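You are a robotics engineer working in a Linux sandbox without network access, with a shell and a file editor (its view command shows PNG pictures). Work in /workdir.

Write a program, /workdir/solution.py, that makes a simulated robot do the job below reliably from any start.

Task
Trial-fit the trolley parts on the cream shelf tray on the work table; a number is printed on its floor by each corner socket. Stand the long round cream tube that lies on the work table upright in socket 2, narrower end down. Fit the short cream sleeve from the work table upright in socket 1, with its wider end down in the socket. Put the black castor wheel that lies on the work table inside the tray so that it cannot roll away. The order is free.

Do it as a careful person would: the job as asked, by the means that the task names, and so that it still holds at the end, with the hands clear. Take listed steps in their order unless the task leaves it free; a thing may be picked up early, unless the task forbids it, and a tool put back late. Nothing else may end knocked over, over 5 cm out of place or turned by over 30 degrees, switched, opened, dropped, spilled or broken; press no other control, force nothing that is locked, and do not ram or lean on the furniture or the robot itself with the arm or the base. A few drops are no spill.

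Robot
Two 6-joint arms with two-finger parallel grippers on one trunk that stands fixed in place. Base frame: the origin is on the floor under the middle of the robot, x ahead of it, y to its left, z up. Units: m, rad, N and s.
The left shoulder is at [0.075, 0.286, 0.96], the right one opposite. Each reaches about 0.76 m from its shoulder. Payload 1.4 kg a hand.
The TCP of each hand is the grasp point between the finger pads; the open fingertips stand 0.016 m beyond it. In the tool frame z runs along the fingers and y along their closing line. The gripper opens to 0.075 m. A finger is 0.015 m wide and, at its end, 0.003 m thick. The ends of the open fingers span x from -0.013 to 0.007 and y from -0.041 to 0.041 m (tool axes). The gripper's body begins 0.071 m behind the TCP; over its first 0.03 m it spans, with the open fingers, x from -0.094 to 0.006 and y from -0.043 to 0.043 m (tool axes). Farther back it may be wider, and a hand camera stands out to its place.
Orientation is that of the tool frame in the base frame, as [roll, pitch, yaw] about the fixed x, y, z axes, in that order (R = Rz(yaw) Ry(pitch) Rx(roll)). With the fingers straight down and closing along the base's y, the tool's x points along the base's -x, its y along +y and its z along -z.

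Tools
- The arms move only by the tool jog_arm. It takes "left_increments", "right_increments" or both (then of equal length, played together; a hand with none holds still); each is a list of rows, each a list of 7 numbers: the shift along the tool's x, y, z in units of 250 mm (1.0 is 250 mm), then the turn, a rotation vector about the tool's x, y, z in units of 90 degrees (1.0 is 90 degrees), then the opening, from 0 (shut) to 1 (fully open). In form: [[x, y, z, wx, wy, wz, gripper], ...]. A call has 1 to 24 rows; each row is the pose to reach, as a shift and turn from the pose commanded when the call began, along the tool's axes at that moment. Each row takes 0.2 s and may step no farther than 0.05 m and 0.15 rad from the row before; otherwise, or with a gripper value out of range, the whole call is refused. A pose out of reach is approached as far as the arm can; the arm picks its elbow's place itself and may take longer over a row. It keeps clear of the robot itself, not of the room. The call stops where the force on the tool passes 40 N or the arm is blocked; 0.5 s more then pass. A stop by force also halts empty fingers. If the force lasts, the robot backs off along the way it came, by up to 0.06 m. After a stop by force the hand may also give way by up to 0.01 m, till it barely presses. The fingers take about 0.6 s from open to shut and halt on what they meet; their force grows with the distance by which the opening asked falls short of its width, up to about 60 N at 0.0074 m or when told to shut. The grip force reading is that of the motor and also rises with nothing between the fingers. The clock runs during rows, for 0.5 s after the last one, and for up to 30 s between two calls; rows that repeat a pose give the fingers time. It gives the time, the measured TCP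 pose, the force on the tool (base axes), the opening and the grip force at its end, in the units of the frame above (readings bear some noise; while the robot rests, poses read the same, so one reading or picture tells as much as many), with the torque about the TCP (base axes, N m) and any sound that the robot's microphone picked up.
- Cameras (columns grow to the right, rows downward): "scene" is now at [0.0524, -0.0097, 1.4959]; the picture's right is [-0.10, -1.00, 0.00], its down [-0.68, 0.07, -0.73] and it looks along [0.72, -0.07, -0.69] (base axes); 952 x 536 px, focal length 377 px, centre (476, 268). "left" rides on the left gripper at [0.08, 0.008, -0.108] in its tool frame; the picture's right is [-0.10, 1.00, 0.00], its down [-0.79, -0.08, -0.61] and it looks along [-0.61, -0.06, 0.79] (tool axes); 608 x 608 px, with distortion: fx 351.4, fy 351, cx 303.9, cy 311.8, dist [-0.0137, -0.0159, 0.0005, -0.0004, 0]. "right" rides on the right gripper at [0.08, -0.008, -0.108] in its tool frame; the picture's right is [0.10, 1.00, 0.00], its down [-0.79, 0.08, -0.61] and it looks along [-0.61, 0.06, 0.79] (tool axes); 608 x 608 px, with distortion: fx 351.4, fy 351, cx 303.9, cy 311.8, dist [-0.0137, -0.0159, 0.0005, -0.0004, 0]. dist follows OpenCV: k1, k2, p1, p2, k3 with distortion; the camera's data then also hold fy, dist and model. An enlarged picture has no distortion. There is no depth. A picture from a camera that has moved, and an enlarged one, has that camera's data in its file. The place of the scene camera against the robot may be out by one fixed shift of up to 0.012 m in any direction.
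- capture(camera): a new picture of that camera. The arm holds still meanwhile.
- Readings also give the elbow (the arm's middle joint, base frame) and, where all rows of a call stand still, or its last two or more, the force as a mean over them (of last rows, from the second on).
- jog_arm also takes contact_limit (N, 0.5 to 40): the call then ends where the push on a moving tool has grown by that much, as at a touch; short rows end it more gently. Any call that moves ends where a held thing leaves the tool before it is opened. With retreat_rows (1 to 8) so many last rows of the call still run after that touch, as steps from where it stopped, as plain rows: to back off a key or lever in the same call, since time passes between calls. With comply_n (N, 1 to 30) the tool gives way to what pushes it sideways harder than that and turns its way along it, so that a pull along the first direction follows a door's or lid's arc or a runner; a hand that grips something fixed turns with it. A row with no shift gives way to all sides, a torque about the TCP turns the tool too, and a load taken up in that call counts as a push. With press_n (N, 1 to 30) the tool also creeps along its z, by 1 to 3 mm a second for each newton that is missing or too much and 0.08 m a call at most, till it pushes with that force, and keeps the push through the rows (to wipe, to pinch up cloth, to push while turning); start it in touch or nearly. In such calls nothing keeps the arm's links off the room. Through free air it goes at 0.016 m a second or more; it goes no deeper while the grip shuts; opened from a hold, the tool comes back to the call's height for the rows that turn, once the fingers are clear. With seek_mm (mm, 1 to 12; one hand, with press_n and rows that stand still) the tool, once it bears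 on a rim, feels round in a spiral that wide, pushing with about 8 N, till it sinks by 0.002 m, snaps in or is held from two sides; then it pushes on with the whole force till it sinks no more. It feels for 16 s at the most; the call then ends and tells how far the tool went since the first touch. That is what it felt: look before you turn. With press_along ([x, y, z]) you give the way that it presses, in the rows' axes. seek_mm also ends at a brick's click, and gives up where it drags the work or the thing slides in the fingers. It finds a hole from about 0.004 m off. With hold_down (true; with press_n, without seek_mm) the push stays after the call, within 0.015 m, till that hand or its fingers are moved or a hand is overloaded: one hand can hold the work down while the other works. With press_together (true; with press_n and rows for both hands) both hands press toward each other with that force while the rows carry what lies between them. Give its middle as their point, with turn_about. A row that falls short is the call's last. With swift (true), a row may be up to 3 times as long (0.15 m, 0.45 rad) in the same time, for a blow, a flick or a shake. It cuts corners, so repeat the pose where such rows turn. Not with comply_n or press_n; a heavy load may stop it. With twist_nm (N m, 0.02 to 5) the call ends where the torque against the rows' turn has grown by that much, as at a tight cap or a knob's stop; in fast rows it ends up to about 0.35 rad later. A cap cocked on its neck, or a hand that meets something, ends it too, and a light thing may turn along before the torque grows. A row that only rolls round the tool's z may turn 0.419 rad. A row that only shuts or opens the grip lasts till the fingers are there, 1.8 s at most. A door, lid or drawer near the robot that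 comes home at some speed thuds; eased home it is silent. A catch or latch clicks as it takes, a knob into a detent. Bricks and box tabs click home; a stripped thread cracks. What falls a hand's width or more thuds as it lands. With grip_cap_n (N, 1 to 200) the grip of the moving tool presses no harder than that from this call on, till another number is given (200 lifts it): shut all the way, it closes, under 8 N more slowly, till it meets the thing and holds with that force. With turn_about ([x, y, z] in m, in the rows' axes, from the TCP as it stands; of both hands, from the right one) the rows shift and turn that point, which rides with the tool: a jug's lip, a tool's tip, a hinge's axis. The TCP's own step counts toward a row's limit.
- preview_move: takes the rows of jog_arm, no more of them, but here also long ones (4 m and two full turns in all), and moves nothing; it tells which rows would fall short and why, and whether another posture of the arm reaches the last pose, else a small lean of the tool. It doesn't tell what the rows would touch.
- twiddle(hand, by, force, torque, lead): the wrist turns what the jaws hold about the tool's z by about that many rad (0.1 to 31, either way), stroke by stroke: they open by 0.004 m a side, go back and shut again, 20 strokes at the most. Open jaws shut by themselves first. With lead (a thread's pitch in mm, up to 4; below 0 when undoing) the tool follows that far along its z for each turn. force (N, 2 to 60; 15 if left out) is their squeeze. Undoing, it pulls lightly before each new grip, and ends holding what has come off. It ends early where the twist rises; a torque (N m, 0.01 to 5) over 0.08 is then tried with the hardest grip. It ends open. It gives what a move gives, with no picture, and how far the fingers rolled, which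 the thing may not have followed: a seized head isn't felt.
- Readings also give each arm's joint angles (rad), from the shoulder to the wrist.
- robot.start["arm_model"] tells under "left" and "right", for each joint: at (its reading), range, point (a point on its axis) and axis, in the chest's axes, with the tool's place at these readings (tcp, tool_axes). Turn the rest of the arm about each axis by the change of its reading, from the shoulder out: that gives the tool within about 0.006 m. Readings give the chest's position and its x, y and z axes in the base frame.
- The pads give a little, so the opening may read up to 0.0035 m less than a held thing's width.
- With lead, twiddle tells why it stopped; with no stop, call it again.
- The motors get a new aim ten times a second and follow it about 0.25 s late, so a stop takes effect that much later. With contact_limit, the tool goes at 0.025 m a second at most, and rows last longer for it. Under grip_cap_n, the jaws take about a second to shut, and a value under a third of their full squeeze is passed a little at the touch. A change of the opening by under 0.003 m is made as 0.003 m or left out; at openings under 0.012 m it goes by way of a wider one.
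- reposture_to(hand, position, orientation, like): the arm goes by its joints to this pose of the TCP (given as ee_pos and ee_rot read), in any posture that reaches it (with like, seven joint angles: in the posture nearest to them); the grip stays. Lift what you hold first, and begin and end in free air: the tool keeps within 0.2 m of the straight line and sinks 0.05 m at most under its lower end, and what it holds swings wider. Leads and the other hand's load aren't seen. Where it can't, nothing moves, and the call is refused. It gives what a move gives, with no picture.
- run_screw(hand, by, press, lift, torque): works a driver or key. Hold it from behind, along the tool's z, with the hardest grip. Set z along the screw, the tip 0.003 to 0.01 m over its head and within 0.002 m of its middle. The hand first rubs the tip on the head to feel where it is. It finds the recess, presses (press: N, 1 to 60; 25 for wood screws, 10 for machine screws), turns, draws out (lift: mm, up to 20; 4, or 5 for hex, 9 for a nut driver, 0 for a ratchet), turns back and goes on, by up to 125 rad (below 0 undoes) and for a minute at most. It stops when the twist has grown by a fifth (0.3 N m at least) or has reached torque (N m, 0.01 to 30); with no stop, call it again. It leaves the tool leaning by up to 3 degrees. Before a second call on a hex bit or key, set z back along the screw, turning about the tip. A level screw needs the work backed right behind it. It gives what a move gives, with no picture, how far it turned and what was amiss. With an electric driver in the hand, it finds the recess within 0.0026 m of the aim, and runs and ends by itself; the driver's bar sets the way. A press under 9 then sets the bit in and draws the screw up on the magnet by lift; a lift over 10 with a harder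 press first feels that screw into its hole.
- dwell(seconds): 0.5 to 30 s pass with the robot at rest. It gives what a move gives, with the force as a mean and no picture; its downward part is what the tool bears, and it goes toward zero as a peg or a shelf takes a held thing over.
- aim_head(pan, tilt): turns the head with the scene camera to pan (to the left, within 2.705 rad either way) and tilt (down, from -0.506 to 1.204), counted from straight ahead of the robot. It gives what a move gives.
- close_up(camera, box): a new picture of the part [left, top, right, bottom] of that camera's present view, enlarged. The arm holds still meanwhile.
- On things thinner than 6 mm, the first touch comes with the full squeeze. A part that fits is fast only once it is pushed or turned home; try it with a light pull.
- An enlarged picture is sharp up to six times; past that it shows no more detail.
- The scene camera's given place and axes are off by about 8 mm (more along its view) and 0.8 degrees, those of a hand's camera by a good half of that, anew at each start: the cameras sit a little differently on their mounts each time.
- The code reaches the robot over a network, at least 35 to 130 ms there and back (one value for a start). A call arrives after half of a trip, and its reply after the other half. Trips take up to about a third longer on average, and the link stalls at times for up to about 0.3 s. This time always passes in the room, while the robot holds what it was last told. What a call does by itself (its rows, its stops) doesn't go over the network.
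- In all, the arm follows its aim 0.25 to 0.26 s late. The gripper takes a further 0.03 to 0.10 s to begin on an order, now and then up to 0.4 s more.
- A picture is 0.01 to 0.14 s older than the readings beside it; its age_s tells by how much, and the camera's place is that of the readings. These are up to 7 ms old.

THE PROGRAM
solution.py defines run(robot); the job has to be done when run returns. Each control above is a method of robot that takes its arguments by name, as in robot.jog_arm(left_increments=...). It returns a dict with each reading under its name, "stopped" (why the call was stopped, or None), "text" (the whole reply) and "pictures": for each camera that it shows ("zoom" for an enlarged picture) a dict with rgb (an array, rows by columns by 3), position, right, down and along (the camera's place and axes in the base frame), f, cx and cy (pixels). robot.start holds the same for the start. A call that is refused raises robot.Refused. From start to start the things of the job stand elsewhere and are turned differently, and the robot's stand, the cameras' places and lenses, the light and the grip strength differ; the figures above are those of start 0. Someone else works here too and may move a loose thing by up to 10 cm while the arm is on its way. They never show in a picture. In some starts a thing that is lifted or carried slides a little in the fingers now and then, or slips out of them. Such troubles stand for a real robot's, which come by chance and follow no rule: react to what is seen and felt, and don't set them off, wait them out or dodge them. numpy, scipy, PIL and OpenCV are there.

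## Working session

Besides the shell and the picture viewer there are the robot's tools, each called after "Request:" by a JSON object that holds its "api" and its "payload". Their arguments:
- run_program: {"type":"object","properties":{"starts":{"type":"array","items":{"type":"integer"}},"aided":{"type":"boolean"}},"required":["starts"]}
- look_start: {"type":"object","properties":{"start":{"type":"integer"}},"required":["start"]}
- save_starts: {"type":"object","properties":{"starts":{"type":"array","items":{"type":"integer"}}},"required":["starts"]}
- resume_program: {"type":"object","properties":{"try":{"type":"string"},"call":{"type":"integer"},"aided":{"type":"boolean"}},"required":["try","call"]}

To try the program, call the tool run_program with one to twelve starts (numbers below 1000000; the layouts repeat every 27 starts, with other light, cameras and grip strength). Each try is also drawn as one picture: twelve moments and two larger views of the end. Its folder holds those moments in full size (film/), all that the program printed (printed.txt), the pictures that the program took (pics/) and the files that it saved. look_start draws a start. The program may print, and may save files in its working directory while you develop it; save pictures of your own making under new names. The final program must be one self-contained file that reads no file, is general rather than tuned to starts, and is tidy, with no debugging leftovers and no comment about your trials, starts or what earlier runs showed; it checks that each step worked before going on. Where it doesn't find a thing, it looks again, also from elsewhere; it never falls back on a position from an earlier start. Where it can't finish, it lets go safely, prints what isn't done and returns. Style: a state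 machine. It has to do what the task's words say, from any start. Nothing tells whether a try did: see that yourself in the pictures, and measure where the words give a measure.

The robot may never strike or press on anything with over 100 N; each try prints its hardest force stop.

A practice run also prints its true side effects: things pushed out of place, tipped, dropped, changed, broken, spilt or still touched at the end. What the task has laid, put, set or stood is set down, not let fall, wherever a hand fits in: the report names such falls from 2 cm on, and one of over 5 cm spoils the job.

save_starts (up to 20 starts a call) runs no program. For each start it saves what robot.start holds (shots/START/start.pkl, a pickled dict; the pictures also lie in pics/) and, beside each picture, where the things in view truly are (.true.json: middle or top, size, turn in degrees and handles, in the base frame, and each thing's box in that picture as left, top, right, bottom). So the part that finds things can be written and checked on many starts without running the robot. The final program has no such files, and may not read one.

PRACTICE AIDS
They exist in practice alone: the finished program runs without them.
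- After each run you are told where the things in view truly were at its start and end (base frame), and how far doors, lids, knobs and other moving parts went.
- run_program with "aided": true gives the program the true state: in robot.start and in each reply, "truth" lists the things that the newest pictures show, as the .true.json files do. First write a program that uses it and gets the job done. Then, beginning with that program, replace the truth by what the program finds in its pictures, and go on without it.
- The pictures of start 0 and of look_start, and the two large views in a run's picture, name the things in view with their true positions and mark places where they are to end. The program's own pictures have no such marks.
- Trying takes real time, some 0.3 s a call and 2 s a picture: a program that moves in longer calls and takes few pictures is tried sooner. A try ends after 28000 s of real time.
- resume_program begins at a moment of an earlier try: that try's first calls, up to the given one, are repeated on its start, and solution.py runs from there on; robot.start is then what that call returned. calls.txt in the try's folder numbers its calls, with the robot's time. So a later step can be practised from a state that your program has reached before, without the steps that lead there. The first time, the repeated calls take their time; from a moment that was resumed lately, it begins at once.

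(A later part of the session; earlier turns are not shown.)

```bash
cd /workdir; cat runs/009_start*/log.txt | cut -c1-200
```

```text
[0] calib left ([-1.2, -0.9, 6.7], 0.8)
[0] calib right ([5.5, 4.3, -5.4], 0.73)
[20] 0.72 plain rms [1.0, 0.8, 7.5] [0.3, 0.7, 0.2] descent [[0.0, 0.7, -1.3], [-1.0, 0.0, -3.7]]
[33] 0.72 vert rms [0.8, 0.6, 7.0] [0.2, 0.5, 0.2] descent [[-0.6, -0.4, -8.4], [-1.2, -0.3, -14.1]]
[46] 0.72 joint rms [0.8, 0.8, 4.7] [0.2, 0.4, 0.2] descent [[0.3, -0.3, -2.9], [1.2, 0.4, 0.9]]
[77] 0.72 lost motion mrad [4.4, 35.9, 6.6, 29.5, 10.4, 18.9]
[94] 0.38 plain rms [1.1, 0.6, 2.1] [0.3, 0.4, 0.2] descent [[0.6, 0.2, -5.2], [0.0, -0.2, -5.8]]
[107] 0.38 vert rms [0.4, 0.4, 0.7] [0.2, 0.2, 0.2] descent [[-0.8, 0.0, -9.5], [-0.1, -0.1, -7.8]]
[120] 0.38 joint rms [0.5, 0.7, 0.7] [0.1, 0.2, 0.2] descent [[0.3, -0.3, -7.8], [1.0, 0.8, -7.6]]
[147] 0.38 lost motion mrad [1.0, 15.7, 14.8, 21.7, 12.6, 11.3]
[163] 0.55 plain rms [1.2, 0.7, 2.6] [0.2, 0.3, 0.1] descent [[2.6, 0.1, -1.3], [2.2, 1.1, 0.8]]
[176] 0.55 vert rms [0.8, 1.0, 2.9] [0.3, 0.2, 0.2] descent [[-0.1, 0.2, -7.6], [0.4, 0.5, -3.9]]
[189] 0.55 joint rms [0.7, 0.9, 2.4] [0.2, 0.2, 0.1] descent [[-1.1, -0.3, -9.1], [0.3, 0.2, -6.4]]
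[218] 0.55 lost motion mrad [7.3, 33.3, 1.4, 17.6, 16.9, 10.2]
[0] calib left ([0.4, 2.4, -7.6], 0.86)
[0] calib right ([1.2, 5.0, -5.0], 0.79)
[21] 0.72 plain rms [0.6, 0.8, 5.1] [0.3, 0.5, 0.3] descent [[-0.6, -0.3, -8.3], [0.8, 0.7, 0.5]]
[34] 0.72 vert rms [0.6, 0.5, 5.4] [0.2, 0.4, 0.2] descent [[1.0, 0.1, -4.1], [-1.2, 0.0, -11.8]]
[47] 0.72 joint rms [0.7, 1.8, 7.6] [0.2, 0.6, 0.3] descent [[-1.2, -1.2, -14.5], [-1.2, -0.4, -8.4]]
[79] 0.72 lost motion mrad [5.6, 42.1, -3.0, 16.1, 13.8, 19.5]
[96] 0.38 plain rms [1.9, 0.5, 3.1] [0.3, 0.5, 0.3] descent [[3.9, 0.2, -1.3], [-0.7, 0.3, -7.8]]
[109] 0.38 vert rms [0.8, 0.7, 0.8] [0.2, 0.1, 0.2] descent [[-0.1, 0.2, -6.8], [-0.1, 0.3, -8.6]]
[122] 0.38 joint rms [0.6, 0.7, 0.8] [0.2, 0.2, 0.3] descent [[-0.6, -0.7, -7.8], [-0.1, 0.8, -7.6]]
[150] 0.38 lost motion mrad [4.2, 22.7, 11.8, 23.1, 11.6, 12.8]
[166] 0.55 plain rms [1.3, 0.7, 2.6] [0.2, 0.3, 0.1] descent [[2.2, 1.0, 0.6], [3.1, 0.3, 1.1]]
[179] 0.55 vert rms [0.8, 0.5, 2.1] [0.2, 0.2, 0.2] descent [[0.4, -0.6, -4.9], [-0.5, -0.3, -5.8]]
[192] 0.55 joint rms [0.8, 1.3, 3.2] [0.2, 0.2, 0.2] descent [[-1.3, -0.2, -8.2], [-0.7, -0.8, -6.8]]
[223] 0.55 lost motion mrad [9.2, 28.6, 19.0, 20.9, 14.3, 8.4]
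```

```bash
cd /workdir && ls dev dev/src && wc -l dev/src/*.py && cat dev/build.sh && cat dev/src/00_head.py dev/src/10_shapes.py
```

```text
dev:
build.sh
cal.py
cal2.py
dbg.py
devtail.py
feas.py
kin.py
layouts.py
src
t1.py
t2.py
t3.py
t4.py
x1.py
x2.py
x3.py
x4.py
x5.py
x6.py
xlib.py

dev/src:
00_head.py
10_shapes.py
20_vision.py
30_survey.py
40_kinematics.py
50_plan.py
60_arm.py
70_job.py
   63 dev/src/00_head.py
  191 dev/src/10_shapes.py
  231 dev/src/20_vision.py
  245 dev/src/30_survey.py
  133 dev/src/40_kinematics.py
  199 dev/src/50_plan.py
  138 dev/src/60_arm.py
  268 dev/src/70_job.py
 1468 total
#!/bin/bash
# build.sh [final]
cd /workdir/dev
if [ "$1" = final ]; then cat src/*.py | grep -v '#DBG' > ../solution.py; else cat src/*.py devtail.py > ../solution.py; fi
python -m py_compile ../solution.py && wc -l ../solution.py
"""Trial-fit the trolley parts on the shelf tray.

The head camera surveys the table before every step. The step is planned from that survey, and the
camera on the working hand guides each grasp and each fit. All things are found by fitting the
outlines of their shapes to edges in the pictures.
"""
import itertools
from dataclasses import dataclass, field, replace
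from enum import Enum, auto

import cv2
import numpy as np
from scipy.optimize import least_squares
from scipy.spatial.transform import Rotation

TABLE = 0.76
FLOOR = TABLE + 0.011
RIM = TABLE + 0.045
SOCKET_DEPTH = 0.02
UP = np.array([0.0, 0.0, 1.0])
FLAT = np.array([1.0, 1.0, 0.0])


def norm(v):
    return np.linalg.norm(v, axis=-1)


def unit(v):
    return v / np.maximum(norm(v), 1e-12)[..., None]


def turn_by(vector):
    vector = np.asarray(vector, float)
    return Rotation.from_rotvec(vector.reshape(-1, 3)).as_matrix().reshape(*vector.shape, 3)


def turn_about(axis, angle):
    """Rotation about the x (0), y (1) or z (2) axis; `angle` may be an array."""
    return turn_by(np.multiply.outer(angle, np.eye(3)[axis]))


def turn_vector(rotation):
    return Rotation.from_matrix(rotation).as_rotvec()


def angle_between(a, b):
    return np.arctan2(norm(np.cross(a, b)), a @ b)


def turn_onto(a, b):
    """The smallest rotation that takes direction a to direction b."""
    return turn_by(unit(np.cross(a, b) + np.cross(a, [6e-10, 8e-10, 0.0])) * angle_between(a, b))


def leaning(heading, lean):
    """A frame whose z leans from the vertical toward `heading`, with its x pointing downhill."""
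    return turn_about(2, heading) @ turn_about(1, lean)


def circle(count):
    return np.arange(count) * 2 * np.pi / count


# ---------------------------------------------------------------- shapes of the things

def slab_distance(a, b):
    """Signed distance to a region bounded in two ways, from the signed distances to each bound."""
    return np.hypot(np.maximum(a, 0), np.maximum(b, 0)) + np.minimum(np.maximum(a, b), 0)


def ring_edges(radius, height, polarity, count=36):
    """Points, tangents and polarity on a circle; polarity 1 means darker inside, seen from above."""
    angle = circle(count)
    c, s, zero = np.cos(angle), np.sin(angle), np.zeros(count)
    return np.stack([radius * c, radius * s, zero + height], 1), np.stack([-s, c, zero], 1), zero + polarity


def line_edges(start, end, polarity=0):
    way = np.subtract(end, start)
    count = int(np.clip(norm(way) / 0.0015, 6, 110))
    along = (np.arange(count)[:, None] + 0.5) / count
    return start + along * way, np.tile(unit(way), (count, 1)), np.full(count, polarity)


def side_edges(radius, low, high, eye):
    """The two outlines of a cylinder about z."""
    spread = np.arccos(min(radius / max(np.hypot(eye[0], eye[1]), 1e-6), 1.0))
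    sides = [np.arctan2(eye[1], eye[0]) + s * spread for s in (-1, 1)]
    feet = [np.array([radius * np.cos(a), radius * np.sin(a), 0.0]) for a in sides]
    return [line_edges(foot + (low + 0.0012) * UP, foot + (high - 0.0012) * UP) for foot in feet]


def gather(pieces):
    groups = np.concatenate([np.full(len(piece[0]), i) for i, piece in enumerate(pieces)])
    return (*(np.concatenate(column) for column in zip(*pieces)), groups)


@dataclass(frozen=True)
class Round:
    """A stack of cylinders (radius, from, to) about z, with circles (radius, height, polarity) that show as edges."""
    name: str
    barrels: tuple
    rings: tuple
    bulge: float = 0.0  # how far other pieces of it may stand out

    @property
    def length(self):
        return self.barrels[-1][2]

    @property
    def radius(self):
        return max(barrel[0] for barrel in self.barrels)

    @property
    def spine(self):
        """Middles of balls of the shape's radius that stand in for it."""
        low, high = self.barrels[0][1] + self.radius, self.length - self.radius
        return np.linspace(low, max(low, high), 2 + int(self.length / 0.025))[:, None] * UP

    def distance(self, p):
        r = np.hypot(p[..., 0], p[..., 1])
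        return np.min([slab_distance(r - radius, np.abs(p[..., 2] - (low + high) / 2) - (high - low) / 2)
                       for radius, low, high in self.barrels], 0)

    def edges(self, eye):
        pieces = [ring_edges(r, h, p * np.sign(eye[2] - h)) for r, h, p in self.rings]
        for barrel in self.barrels:
            pieces += side_edges(*barrel, eye)
        return gather(pieces)


POST = Round("long tube", ((0.0156, 0, 0.02), (0.0175, 0.02, 0.34)),
             ((0.0156, 0, 0), (0.0138, 0, 1), (0.0175, 0.02, 0), (0.0175, 0.34, 0)))
SLEEVE = Round("short sleeve", ((0.0156, 0.0005, 0.0335), (0.0129, 0.0335, 0.0535)),
               ((0.0156, 0.0005, 0), (0.0156, 0.0335, 0), (0.0129, 0.0535, 0), (0.0117, 0.0535, 1)))
CASTOR = Round("castor wheel", ((0.025, -0.0225, 0.0225),),
               ((0.0223, -0.0236, -1), (0.0156, -0.0236, 1), (0.0223, 0.0236, -1), (0.0156, 0.0236, 1)), 0.02)


class Tray:
    """The tray about the middle of its rim, or about one socket, whose edges alone are then used."""
    CORNERS = np.array([[-0.165, -0.25, 0], [0.165, -0.25, 0], [0.165, 0.25, 0], [-0.165, 0.25, 0]])
    BORE, MOUTH, CHAMFER, BOSS, WALL = 0.0162, 0.0171, 0.0012, 0.021, 0.0083
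    bulge = 0.0

    def __init__(self, corner=None):
        self.corners = range(4) if corner is None else [corner]
        self.about = np.zeros(3) if corner is None else self.CORNERS[corner]

    def outline(self, p):
        """Level distance from the line through the four sockets, negative inside."""
        beyond = np.abs(p + self.about) - self.CORNERS[2]
        return slab_distance(beyond[..., 0], beyond[..., 1])

    def distance(self, p):
        r = norm((np.abs(p + self.about) - self.CORNERS[2])[..., :2])
        z, outline = p[..., 2], self.outline(p)
        wall = np.hypot(outline - self.WALL, np.maximum(z + self.WALL + 0.001, 0)) - self.WALL
        boss = slab_distance(r - self.BOSS + 0.001, z + 0.001) - 0.001
        solid = np.minimum(np.minimum(wall, boss), slab_distance(outline, z - FLOOR + RIM))
        bore = np.maximum(r - self.BORE - np.maximum(z + self.CHAMFER, 0), -SOCKET_DEPTH - z)
        return np.maximum(solid, -bore)

    def edges(self, eye):
        pieces = []
        for place in self.CORNERS[self.corners] - self.about:
            own = [ring_edges(self.MOUTH, 0, 1, 48), ring_edges(self.BORE, -self.CHAMFER, 1, 48),
                   ring_edges(0.0207, -0.0004, 0), *side_edges(self.BOSS, -0.03, -0.001, eye - place)]
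            pieces += [(points + place, *rest) for points, *rest in own]
        return gather(pieces)


class Fingers:
    """The two fingers in the tool frame, `gap` apart."""
    OUTLINE = np.array([[-46.2, 0.7, -40.0], [-18.7, 0.7, 2.0], [-5.0, 0.7, 16.9], [6.0, 0.7, 15.6],
                        [6.0, 3.1, 15.0], [6.0, 8.0, -12.0], [6.0, 23.0, -48.0]]) / 1000

    def __init__(self, gap):
        self.outlines = [(self.OUTLINE + [0, gap / 2, 0]) * [1, side, 1] for side in (-1, 1)]

    def distance(self, p):
        return np.ones(p.shape[:-1])

    def edges(self, eye):
        return gather([line_edges(a, b, polarity) for outline, polarity in zip(self.outlines, (1, -1))
                       for a, b in zip(outline, outline[1:])])


@dataclass
class Body:
    """A shape at a place; `support` tells for each group of its edges how well the pictures showed it."""
    shape: object
    origin: np.ndarray
    rotation: np.ndarray
    support: dict = field(default_factory=dict)

    @property
    def axis(self):
        return self.rotation[:, 2]

    @property
    def quality(self):
        return float(np.mean(list(self.support.values()))) if self.support else 0.0

    @property
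    def lean(self):
        return angle_between(self.axis, UP)

    @property
    def heading(self):
        return np.arctan2(self.axis[1], self.axis[0])

    def local(self, points):
        return (points - self.origin) @ self.rotation

    def world(self, points):
        return points @ self.rotation.T + self.origin

    def distance(self, points):
        return self.shape.distance(self.local(points))

    def moved(self, shift, turn=np.eye(3), about=None):
        about = self.origin if about is None else about
        return Body(self.shape, about + turn @ (self.origin - about) + shift, turn @ self.rotation, self.support)

    def inside(self, frame):
        """This body as seen from the frame of another."""
        return Body(self.shape, frame.local(self.origin), frame.rotation.T @ self.rotation, self.support)

    def carried_by(self, frame):
        """The reverse of `inside`."""
        return Body(self.shape, frame.world(self.origin), frame.rotation @ self.rotation, self.support)


def pose(origin, rotation):
    return Body(None, np.array(origin, float), rotation)


def socket_of(tray, corner):
    return Body(Tray(corner), tray.world(Tray.CORNERS[corner]), tray.rotation)


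def ground_under(tray, points):
    return np.where(tray.shape.outline(tray.local(points)) < 0, FLOOR, TABLE)


def rest_height(shape, lean):
    """Height of a part's origin over the ground that it rests on, with its axis leaning by `lean`."""
    return max(radius * np.sin(lean) - height * np.cos(lean) for radius, *ends in shape.barrels for height in ends)


NO_MOVE = pose(np.zeros(3), np.eye(3))
```

```bash
cd /workdir && cat dev/src/20_vision.py
```

```text
# ---------------------------------------------------------------- pictures and edge fitting

RAY_STEPS = np.geomspace(0.0006, 0.1, 22)


class View:
    """One picture with the camera's geometry."""

    def __init__(self, picture):
        self.rgb = np.asarray(picture["rgb"])[..., :3].astype(np.float32)
        u, _, vt = np.linalg.svd(np.array([picture[k] for k in ("right", "down", "along")], float))
        self.axes = u @ vt
        self.eye = np.array(picture["position"], float)
        self.focal = np.array([picture["f"], picture.get("fy", picture["f"])], float)
        self.centre = np.array([picture["cx"], picture["cy"]], float) - 0.5
        self.dist = np.array(picture.get("dist", np.zeros(5)), float)
        self.size = np.array(self.rgb.shape[1::-1])
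        self.cache = {}

    def shift_frame(self, old, new):
        """Move the camera as it goes along with a frame from one place to another."""
        self.eye = new.world(old.local(self.eye))
        self.axes = self.axes @ old.rotation @ new.rotation.T
        return self

    @property
    def camera(self):
        return pose(self.eye, self.axes.T)

    def project(self, points):
        local = (np.asarray(points) - self.eye) @ self.axes.T
        flat = local[..., :2] / np.maximum(local[..., 2:], 1e-3)
        x, y = flat[..., 0], flat[..., 1]
        r2 = np.minimum(x * x + y * y, 2.0)
        k1, k2, p1, p2, k3 = self.dist
        gain = 1 + r2 * (k1 + r2 * (k2 + r2 * k3))
        bent = np.stack([x * gain + 2 * p1 * x * y + p2 * (r2 + 2 * x * x),
                         y * gain + 2 * p2 * x * y + p1 * (r2 + 2 * y * y)], -1)
        return bent * self.focal + self.centre

    def ray(self, pixel):
        """Direction through a pixel, scaled to unit depth."""
        flat = (np.asarray(pixel, float) - self.centre) / self.focal
        r2 = np.sum(flat * flat, -1, keepdims=True)
        flat = flat / (1 + r2 * (self.dist[0] + r2 * self.dist[1]))
        return flat @ self.axes[:2] + self.axes[2]

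    def on_level(self, pixel, height):
        ray = self.ray(pixel)
        return self.eye + ray * ((height - self.eye[2]) / np.minimum(ray[..., 2:], -1e-3))

    def depth(self, point):
        return (point - self.eye) @ self.axes[2]

    def pixels_per_metre(self, point):
        return self.focal[0] / max(self.depth(point), 0.03)

    def shows(self, points):
        pixels = self.project(points)
        return np.all((pixels >= 3) & (pixels < self.size - 3), -1) & (self.depth(points) > 0.02)

    def tones(self, blur):
        """Brightness and two colour differences, smoothed."""
        key = ("tones", round(blur, 1))
        if key not in self.cache:
            mix = np.array([[0.33, 0.5, 0.17], [0.8, 0.0, -0.8], [0.6, -0.6, 0.0]], np.float32)
            self.cache[key] = cv2.GaussianBlur(self.rgb @ mix.T, (0, 0), key[1])
        return self.cache[key]

    def edge_maps(self, step):
        """For 16 directions, how clearly an edge runs across them, on a grid of `step` pixels."""
        key = ("edges", step)
        if key not in self.cache:
            tones = self.tones(0.6 * step + 0.3)[::step, ::step]
            level = tones[..., :1] + 25
            gx = cv2.Sobel(tones, cv2.CV_32F, 1, 0, scale=0.125) / level
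            gy = cv2.Sobel(tones, cv2.CV_32F, 0, 1, scale=0.125) / level
            whole = np.sqrt((gx * gx + gy * gy).sum(-1)) + 0.015
            plain, rising = [], []
            for angle in np.arange(16) * np.pi / 8:
                across = gx * np.float32(np.cos(angle)) + gy * np.float32(np.sin(angle))
                size = np.sqrt((across * across).sum(-1))
                ahead, behind = (cv2.warpAffine(size, np.array([[1, 0, s * np.cos(angle)], [0, 1, s * np.sin(angle)]]),
                                                size.shape[::-1], borderMode=cv2.BORDER_REPLICATE) for s in (-2.5, 2.5))
                clear = np.maximum(size - 0.8 * np.minimum(ahead, behind), 0) / whole * (size / whole)
                plain.append(clear)
                rising.append(clear * (across[..., 0] > 0))
            self.cache[key] = plain, rising
        return self.cache[key]


class HandView(View):
    """A picture from a hand's camera in the tool frame; the gripper hides what lies behind it."""
    BODY = np.array(list(itertools.product((-0.094, 0.007), (-0.075, 0.075), (-0.06, -0.09))))

    def __init__(self, picture, camera, gap):
        super().__init__(picture)
        self.eye, self.axes, self.gap = camera.origin, camera.rotation.T, gap
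        fingers = [np.vstack([outline, outline[[0, -1]] - 0.025 * UP]) for outline in Fingers(gap).outlines]
        self.behind_fingers, self.behind_body = self.cover(fingers), self.cover([self.BODY])

    def cover(self, solids):
        mask = np.zeros(self.rgb.shape[:2], np.uint8)
        for corners in solids:
            hull = cv2.convexHull(self.project(corners).astype(np.int32))
            cv2.fillConvexPoly(mask, hull, 1)
            cv2.polylines(mask, [hull], True, 1, int(0.003 * self.pixels_per_metre(np.zeros(3))))
        return mask > 0

    def shows(self, points):
        u, v = np.clip(self.project(points), 0, self.size - 1).astype(int).T
        aside = np.abs(points[:, 1]) > self.gap / 2 - 0.003
        return super().shows(points) & ~self.behind_body[v, u] & ~(self.behind_fingers[v, u] & aside)


def sample(image, pixels):
    pixels = pixels.astype(np.float32)
    return cv2.remap(image, pixels[..., 0], pixels[..., 1], cv2.INTER_LINEAR, borderMode=cv2.BORDER_REPLICATE)


def visible_edges(view, body, blockers=()):
    """Edge points of a body that the camera can see: place, pixel, normal, polarity and group."""
    eye = body.local(view.eye)
    points, tangents, polarity, group = body.shape.edges(eye)
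    points, tangents = body.world(points), tangents @ body.rotation.T
    pixels = view.project(points)
    along = view.project(points + 1e-4 * tangents) - pixels
    length = np.linalg.norm(along, axis=1)
    keep = view.shows(points) & (length > 0.15e-4 * view.pixels_per_metre(body.origin))
    rays = points[:, None] + unit(view.eye - points)[:, None] * RAY_STEPS[:, None]
    keep &= body.distance(rays).min(1) > -2e-4
    for other in blockers:
        keep &= other.distance(rays).min(1) > 1e-3
    normals = np.stack([-along[:, 1], along[:, 0]], 1) / np.maximum(length, 1e-9)[:, None]
    return points[keep], pixels[keep], normals[keep], polarity[keep], group[keep]


def match(view, guesses, reach, blockers=(), grain=0.0015, level=False):
    """Slide the outline of each guess over the picture by up to `reach` metres; best first.

    A guess keeps its distance from the camera, or with `level` its height.
    """
    scale = view.pixels_per_metre(guesses[0].origin)
    step = max(1, round(scale * grain))
    n = int(np.ceil(reach * scale / step))
    maps = [[cv2.copyMakeBorder(m, n, n + 1, n, n + 1, cv2.BORDER_CONSTANT, value=0.15) for m in kind]
            for kind in view.edge_maps(step)]
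    offsets = np.arange(-n, n + 1) / n
    pull = 0.04 * (offsets[:, None] ** 2 + offsets ** 2).astype(np.float32)
    found = []
    for guess in guesses:
        points, pixels, normals, polarity, group = visible_edges(view, guess, blockers)
        if len(points) < 12:
            continue
        turn = np.arctan2(normals[:, 1], normals[:, 0]) + np.pi * (polarity < 0)
        bins = np.round(turn * 8 / np.pi).astype(int) % 16
        weights = 1 / np.sqrt(np.bincount(group)[group] + 4.0)
        total = np.zeros_like(pull)
        for (u, v), b, signed, w in zip(np.round(pixels / step).astype(int), bins, polarity != 0, weights):
            cv2.scaleAdd(maps[int(signed)][b][v:v + 2 * n + 1, u:u + 2 * n + 1], w, total, total)
        total = total / weights.sum() - pull
        v, u = np.unravel_index(total.argmax(), total.shape)
        middle = points.mean(0)
        pixel = view.project(middle) + step * np.array([u - n, v - n])
        there = view.on_level(pixel, middle[2]) if level else view.eye + view.ray(pixel) * view.depth(middle)
        found.append((float(total[v, u]), guess.moved(there - middle)))
    return [body for _, body in sorted(found, key=lambda item: -item[0])]


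def find_edges(view, pixels, normals, polarity, window):
    """Offset along each normal to the likeliest edge within `window` pixels, and its contrast."""
    blur = float(np.clip(window / 5, 0.7, 3.0))
    offsets = np.linspace(-1.3 * window - 1, 1.3 * window + 1, 41)
    spacing = offsets[1] - offsets[0]
    line = pixels[:, None] + normals[:, None] * offsets[:, None]
    tangent = normals[:, None, ::-1] * [1, -1]
    profile = sum(sample(view.tones(blur), line + t * tangent) for t in (-2.4, -1.2, 0, 1.2, 2.4)) / 5
    slope = np.gradient(profile, spacing, axis=1)
    size = np.linalg.norm(slope, axis=2)
    size = np.where(polarity[:, None] * slope[..., 0] < 0, 0.2 * size, size)
    peak = (size[:, 1:-1] >= size[:, :-2]) & (size[:, 1:-1] > size[:, 2:])
    rating = peak * size[:, 1:-1] * np.exp(-(offsets[1:-1] / window) ** 2)
    rows, best = np.arange(len(pixels)), rating.argmax(1) + 1
    before, at, after = (size[rows, best + d] for d in (-1, 0, 1))
    offset = offsets[best] + spacing * np.clip(0.5 * (before - after) / np.minimum(before - 2 * at + after, -1e-6), -1, 1)
    contrast = (rating.max(1) > 0) * (at - 0.7 * np.quantile(size, 0.25, axis=1))
    return offset, contrast * 2.5 * np.hypot(blur, 0.7) / (profile[rows, best, 0] + 25)


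def fit(views, body, shift_sd, turn_sd, blockers=(), windows=(0.003, 0.002, 0.0012, 0.0008, 0.0005)):
    """Move a body until its edges lie on those in the pictures. Sets its `support` per edge group."""
    prior = 1 / np.concatenate([np.broadcast_to(shift_sd, 3), np.broadcast_to(turn_sd, 3)]) ** 2
    travelled = np.zeros(6)
    for window in windows:
        rows = []
        for view in views:
            points, pixels, normals, polarity, group = visible_edges(view, body, blockers)
            if len(points) == 0:
                continue
            wide = max(window * view.pixels_per_metre(points.mean(0)), 1.5)
            offset, contrast = find_edges(view, pixels, normals, polarity, wide)
            slide = np.stack([np.sum((view.project(points + 1e-5 * e) - pixels) * normals, 1) for e in np.eye(3)], 1) / 1e-5
            jacobian = np.hstack([slide, np.cross(points - body.origin, slide)])
            rows.append((jacobian / wide, offset / wide, contrast, group))
        if not rows:
            break
        jacobian, offset, contrast, group = (np.concatenate(column) for column in zip(*rows))
        trust = contrast ** 2 / (contrast ** 2 + 0.05 ** 2)
        change = np.zeros(6)
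        for width in (1.0, 0.6, 0.35, 0.25):
            miss = offset - jacobian @ change
            weight = trust / (1 + (miss / width) ** 2) / 0.7 ** 2
            change = np.linalg.solve(jacobian.T @ (jacobian * weight[:, None]) + np.diag(prior),
                                     jacobian.T @ (weight * offset) - prior * travelled)
        travelled += change
        body = body.moved(change[:3], turn_by(change[3:]))
        hit = np.clip(contrast / 0.04, 0, 1) ** 2 * np.exp(-((offset - jacobian @ change) / 0.5) ** 2)
        body.support = {int(g): float(hit[group == g].mean()) for g in np.unique(group) if (group == g).sum() >= 4}
    return body


def best_of(bodies, least=0.0):
    return max((body for body in bodies if body and body.quality > least), key=lambda body: body.quality, default=None)


def locate(views, guesses, reach, shift_sd, turn_sd, blockers=(), tries=4, grain=0.0015, level=False):
    """Match the guesses in the first picture, fit the best of them to all pictures and return the winner, if any."""
    matches = match(views[0], guesses, reach, blockers, grain, level)[:tries]
    return best_of(fit(views, body, shift_sd, turn_sd, blockers) for body in matches)
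```

```bash
cd /workdir && cat dev/src/30_survey.py
```

```text
# ---------------------------------------------------------------- the survey with the head camera

CELL = 0.004
GRID = np.dstack([*np.meshgrid(np.arange(0.0, 1.3, CELL), np.arange(-1.0, 1.0, CELL))])
DIGIT_PLACE = np.array([0.131, 0.216, FLOOR - RIM])
DIGIT_STROKES = {  # in millimetres
    1: [(-4.5, 4.3), (0, 7.5), (0, -7.3), (-5, -7.3), (5.3, -7.3)],
    2: [(-4.3, 4), (-3, 6.8), (0, 7.5), (3.2, 6.6), (4.2, 4), (3, 1), (-4.5, -6), (-4.5, -7.3), (5, -7.3)],
    3: [(-4.3, 4.6), (-2.5, 7), (1, 7.4), (4, 5.5), (3.5, 2), (-0.5, 0.3), (3.8, -1.3), (4.5, -4.7), (2, -7.3),
        (-2, -7.3), (-4.7, -4.5)],
    4: [(3, -8), (3, 7.5), (1.5, 7.5), (-5.5, -3.5), (6, -3.5)],
}
REST_LEANS = {SLEEVE: (0, np.pi / 2, np.pi), CASTOR: (0, 0.25, 0.5, 0.8, 1.15, np.pi / 2)}
SEEN = 0.55  # the least quality of a fit that counts as having seen the thing


def at_height(flat, height):
    return np.concatenate([flat, np.full((*flat.shape[:-1], 1), height)], -1)


def grown(mask, by):
    """A mask on the grid widened by `by` metres, or narrowed if that is negative."""
    size = 2 * round(abs(by) / CELL) + 1
    kernel = cv2.getStructuringElement(cv2.MORPH_ELLIPSE, (size, size))
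    return (cv2.dilate if by > 0 else cv2.erode)(mask.astype(np.uint8), kernel) > 0


def oblongs(evidence, length, width, count, least):
    """Middles and headings of the oblongs that the evidence on the grid fills best, with little around them."""
    half = np.ceil((np.hypot(length, width) / 2 + 0.03) / CELL)
    x, y = np.meshgrid(*[np.arange(-half, half + 1) * CELL] * 2)
    headings = circle(int(600 * abs(length - width)) + 2) / 2
    scores = []
    for heading in headings:
        c, s = np.cos(heading), np.sin(heading)
        beyond = np.maximum(np.abs(x * c + y * s) - length / 2, np.abs(y * c - x * s) - width / 2)
        inner, around = beyond < 0, (beyond > 0.012) & (beyond < 0.028)
        scores.append(cv2.filter2D(evidence.astype(np.float32), -1, inner / inner.sum() - around / around.sum()))
    best, which = np.max(scores, 0), np.argmax(scores, 0)
    found = []
    while len(found) < count and best.max() > least:
        cell = np.unravel_index(best.argmax(), best.shape)
        found.append((GRID[cell], headings[which[cell]]))
        best[norm(GRID - GRID[cell]) < 0.05] = 0
    return found


def digit_scores(view, tray, corner):
    """How like each digit the print by a socket is, whichever way up it stands."""
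    span = np.arange(-36, 37) * 0.0005
    middle = DIGIT_PLACE * np.append(np.sign(Tray.CORNERS[corner, :2]), 1)
    points = tray.world(at_height(np.dstack(np.meshgrid(span, -span)), 0) + middle)
    ink = -sample(view.tones(1.0)[..., 0], view.project(points))
    scores = {}
    for digit, stroke in DIGIT_STROKES.items():
        drawn = np.zeros((45, 45), np.float32)
        cv2.polylines(drawn, [np.round(np.multiply(stroke, (2, -2)) + 22).astype(np.int32)], False, 1.0, 5)
        drawn = cv2.GaussianBlur(drawn, (0, 0), 1.0)
        scores[digit] = max(cv2.matchTemplate(ink, np.rot90(drawn, k).copy(), cv2.TM_CCOEFF_NORMED).max()
                            for k in range(4))
    return scores


class TopView:
    """A wide picture laid out on the grid, sorted by colour against the table's."""

    def __init__(self, view):
        points = at_height(GRID, TABLE + 0.02)
        logs = np.log(sample(cv2.GaussianBlur(view.rgb, (0, 0), 0.6), view.project(points)) + 6)
        shown = view.shows(points)
        ahead = shown & (np.abs(GRID[..., 0] - 0.55) < 0.3) & (np.abs(GRID[..., 1]) < 0.7)
        tones = np.dstack([logs.mean(2), logs[..., 0] - logs[..., 2], logs[..., 1] - logs[..., 0]])
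        light, warmth, green = np.moveaxis(tones - np.median(tones[ahead], 0), 2, 0)
        self.cream = shown & (((warmth > 0.09) & (warmth < 0.6) & (green > -0.25) & (light > -0.6)) | (light > 0.3))
        self.dark = shown & (light < -0.6)
        self.bare = shown & (np.abs(warmth) < 0.09) & (np.abs(green) < 0.09) & (np.abs(light) < 0.5)


@dataclass
class Scene:
    """What one survey found: the tray, the corner of each number, the parts, and the bare table on the grid."""
    tray: Body
    corners: dict
    parts: dict
    bare: np.ndarray

    def socket(self, number):
        return socket_of(self.tray, self.corners[number])

    def others(self, shape):
        return [self.tray] + [body for key, body in self.parts.items() if key is not shape]


class Surveyor:
    """Finds the tray, its numbers and the parts. The level tray also shows how the camera's mount is off."""

    def __init__(self, robot):
        self.robot = robot
        self.mount = self.wide = self.tray = self.corners = self.empty_tray = None

    def view(self, picture):
        view = View(picture)
        return view.shift_frame(view.camera, self.mount.carried_by(view.camera)) if self.mount else view

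    def zoom(self, point):
        half = np.array([80, 45])
        middle = np.clip(self.wide.project(point), half, self.wide.size - half - 1).astype(int)
        box = [int(v) for v in (*(middle - half), *(middle + half))]
        return self.view(self.robot.close_up(camera="scene", box=box)["pictures"]["zoom"])

    def survey(self, pan, tilt, expected):
        """Look at the table; `expected` tells where parts were last known to be. None if the tray isn't seen."""
        self.robot.aim_head(pan=pan, tilt=tilt)
        picture = self.robot.capture(camera="scene")["pictures"]["scene"]
        self.wide = self.view(picture)
        if not self.find_tray():
            return None
        self.wide = self.view(picture)
        top = TopView(self.wide)
        tray_area = self.tray_area()
        cream = (top.cream & ~tray_area) | (self.changes_on_tray() & tray_area & ~grown(top.dark, 0.012))
        parts = {}
        for shape, evidence in ((CASTOR, top.dark), (POST, cream), (SLEEVE, cream)):
            if shape is SLEEVE and POST in parts:
                evidence = evidence & ~self.area_of(parts[POST], 0.006)
            body = self.find_part(shape, evidence, expected.get(shape), [self.tray, *parts.values()])
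            if body:
                parts[shape] = body
        bare = top.bare | tray_area
        for body in parts.values():
            bare |= self.area_of(body, 0.02)
        return Scene(self.tray, self.corners, parts, grown(grown(bare, 0.008), -0.008))

    def find_tray(self):
        found = oblongs(TopView(self.wide).cream, 0.54, 0.37, 1, 0.4)
        if not found:
            return False
        (middle, heading), = found
        tray = Body(Tray(), np.append(middle, RIM), turn_about(2, heading - np.pi / 2))
        if self.tray and tray.rotation[:, 0] @ self.tray.rotation[:, 0] < 0:
            tray = tray.moved(0, turn_about(2, np.pi))
        views = [self.zoom(place - 0.015 * UP) for place in tray.world(Tray.CORNERS)]
        sockets = [locate([view], [socket_of(tray, i)], 0.05, 0.003, 0.005, level=True) for i, view in enumerate(views)]
        seen = [i for i, socket in enumerate(sockets) if socket and socket.quality > SEEN]
        if len(seen) < (2 if self.mount else 4):
            return False
        slack = 0.05 if self.mount else 1.0
        spread = np.array([0.03, 0.03, 0.015 * slack, 0.02 * slack, 0.02 * slack, 0.1])
        bearings = unit(np.array([sockets[i].origin for i in seen]) - self.wide.eye)

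        def misses(x):
            places = tray.moved(x[:3], turn_by(x[3:])).world(Tray.CORNERS[seen])
            return np.append((unit(places - self.wide.eye) - bearings) / 0.0005, x / spread)

        x = least_squares(misses, np.zeros(6), x_scale=spread).x
        tray = fit(views, tray.moved(x[:3], turn_by(x[3:])), spread[:3], spread[3:])
        if tray.quality < 0.4:
            return False
        if not self.corners and not self.read_numbers(views, tray):
            return False
        level = tray.moved(0, turn_onto(tray.axis, UP), None if self.mount else self.wide.eye)
        self.tray = level.moved((RIM - level.origin[2]) * UP)
        if not self.mount:
            given = self.wide.camera
            self.mount = given.inside(tray).carried_by(self.tray).inside(given)
        return True

    def read_numbers(self, views, tray):
        scores = [digit_scores(view, tray, corner) for corner, view in enumerate(views)]
        orders = sorted((sum(own[digit] for own, digit in zip(scores, order)), order)
                        for order in itertools.permutations(DIGIT_STROKES))
        if orders[-1][0] > max(2.4, orders[-2][0] + 0.1):
            self.corners = {digit: corner for corner, digit in enumerate(orders[-1][1])}
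        return bool(self.corners)

    def seen_at(self, height):
        """The points at a height that the camera sees in each cell of the grid."""
        rays = at_height(GRID, TABLE + 0.02) - self.wide.eye
        return self.wide.eye + rays * (height - self.wide.eye[2]) / rays[..., 2:]

    def tray_area(self):
        outlines = [Tray().outline(self.tray.local(self.seen_at(height))) for height in (TABLE, RIM)]
        return np.minimum(*outlines) < 0.026

    def area_of(self, body, margin):
        rays = unit(self.seen_at(TABLE) - self.wide.eye)
        gaps = [norm(np.cross(rays, ball - self.wide.eye)) for ball in body.world(body.shape.spine)]
        return np.min(gaps, 0) < body.shape.radius + margin

    def changes_on_tray(self):
        """Cells in which the fine shading differs from that in the first picture of the tray."""
        self.empty_tray = self.empty_tray or (self.wide, self.tray)
        points = self.tray.local(self.seen_at(TABLE + 0.03))
        now, before = (np.log(sample(view.tones(0.8)[..., 0], view.project(tray.world(points))) + 6)
                       for view, tray in ((self.wide, self.tray), self.empty_tray))
        change = now - before
        change -= cv2.GaussianBlur(change, (0, 0), 0.04 / CELL)
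        return grown(grown(np.abs(change) > 0.05, 0.016), -0.016)

    def find_part(self, shape, evidence, expected, blockers):
        """Look closely where the part was last known, then wherever the wide picture hints at it."""
        best = expected and self.confirm([expected], blockers)
        if best and best.quality > SEEN + 0.15:
            return best
        size = (0.34, 0.036) if shape is POST else (0.045, 0.045)
        for middle, heading in oblongs(evidence, *size, 5, 0.2):
            spot = np.append(middle, TABLE + 0.02)
            ground = float(ground_under(self.tray, spot))
            if shape is POST:
                bodies = self.examine_post(spot, heading, blockers)
            else:
                guesses = [Body(shape, np.append(middle, ground + rest_height(shape, lean)), leaning(turn, lean))
                           for lean in REST_LEANS[shape] for turn in circle(1 + int(24 * np.sin(lean)))]
                guesses = [body.moved((body.origin - body.world(shape.spine).mean(0)) * FLAT) for body in guesses]
                bodies = [locate([self.zoom(spot)], guesses, 0.035, (0.01, 0.01, 0.003), 0.1, blockers, 8, level=True)]
            best = best_of([best, *bodies])
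            if best and best.quality > SEEN + 0.15:
                break
        return best_of([best], SEEN)

    def confirm(self, guesses, blockers):
        body = guesses[0]
        heights = (0.03, 0.31) if body.shape is POST else (body.shape.spine[:, 2].mean(),)
        views = [self.zoom(body.world(height * UP)) for height in heights]
        return locate(views, guesses, 0.025, (0.01, 0.01, 0.003), 0.05, blockers, level=True)

    def examine_post(self, spot, heading, blockers):
        """Fit the tube both ways round, lying flat or with one end propped up."""
        way = leaning(heading, np.pi / 2)[:, 2]
        views = [self.zoom(spot + side * 0.15 * way) for side in (-1, 1)]
        bodies = []
        for turn, order in ((0, views), (np.pi, views[::-1])):
            guesses = []
            for slope, swing in itertools.product((0, -0.1, 0.1, -0.2, 0.2), (0, -0.03, 0.03)):
                frame = leaning(heading + turn + swing, np.pi / 2 - slope)
                middle = spot + 0.17 * abs(slope) * UP
                middle = self.wide.on_level(self.wide.project(spot), middle[2])
                guesses.append(Body(POST, middle - 0.17 * frame[:, 2], frame))
            matches = match(order[0], guesses, 0.05, blockers, level=True)[:4]
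            near = [fit(order[:1], body, 0.01, 0.05, blockers) for body in matches]
            bodies += [fit(order, body, 0.01, 0.05, blockers, (0.008, 0.005, 0.003, 0.0015, 0.0008, 0.0005))
                       for body in near]
        return bodies
```

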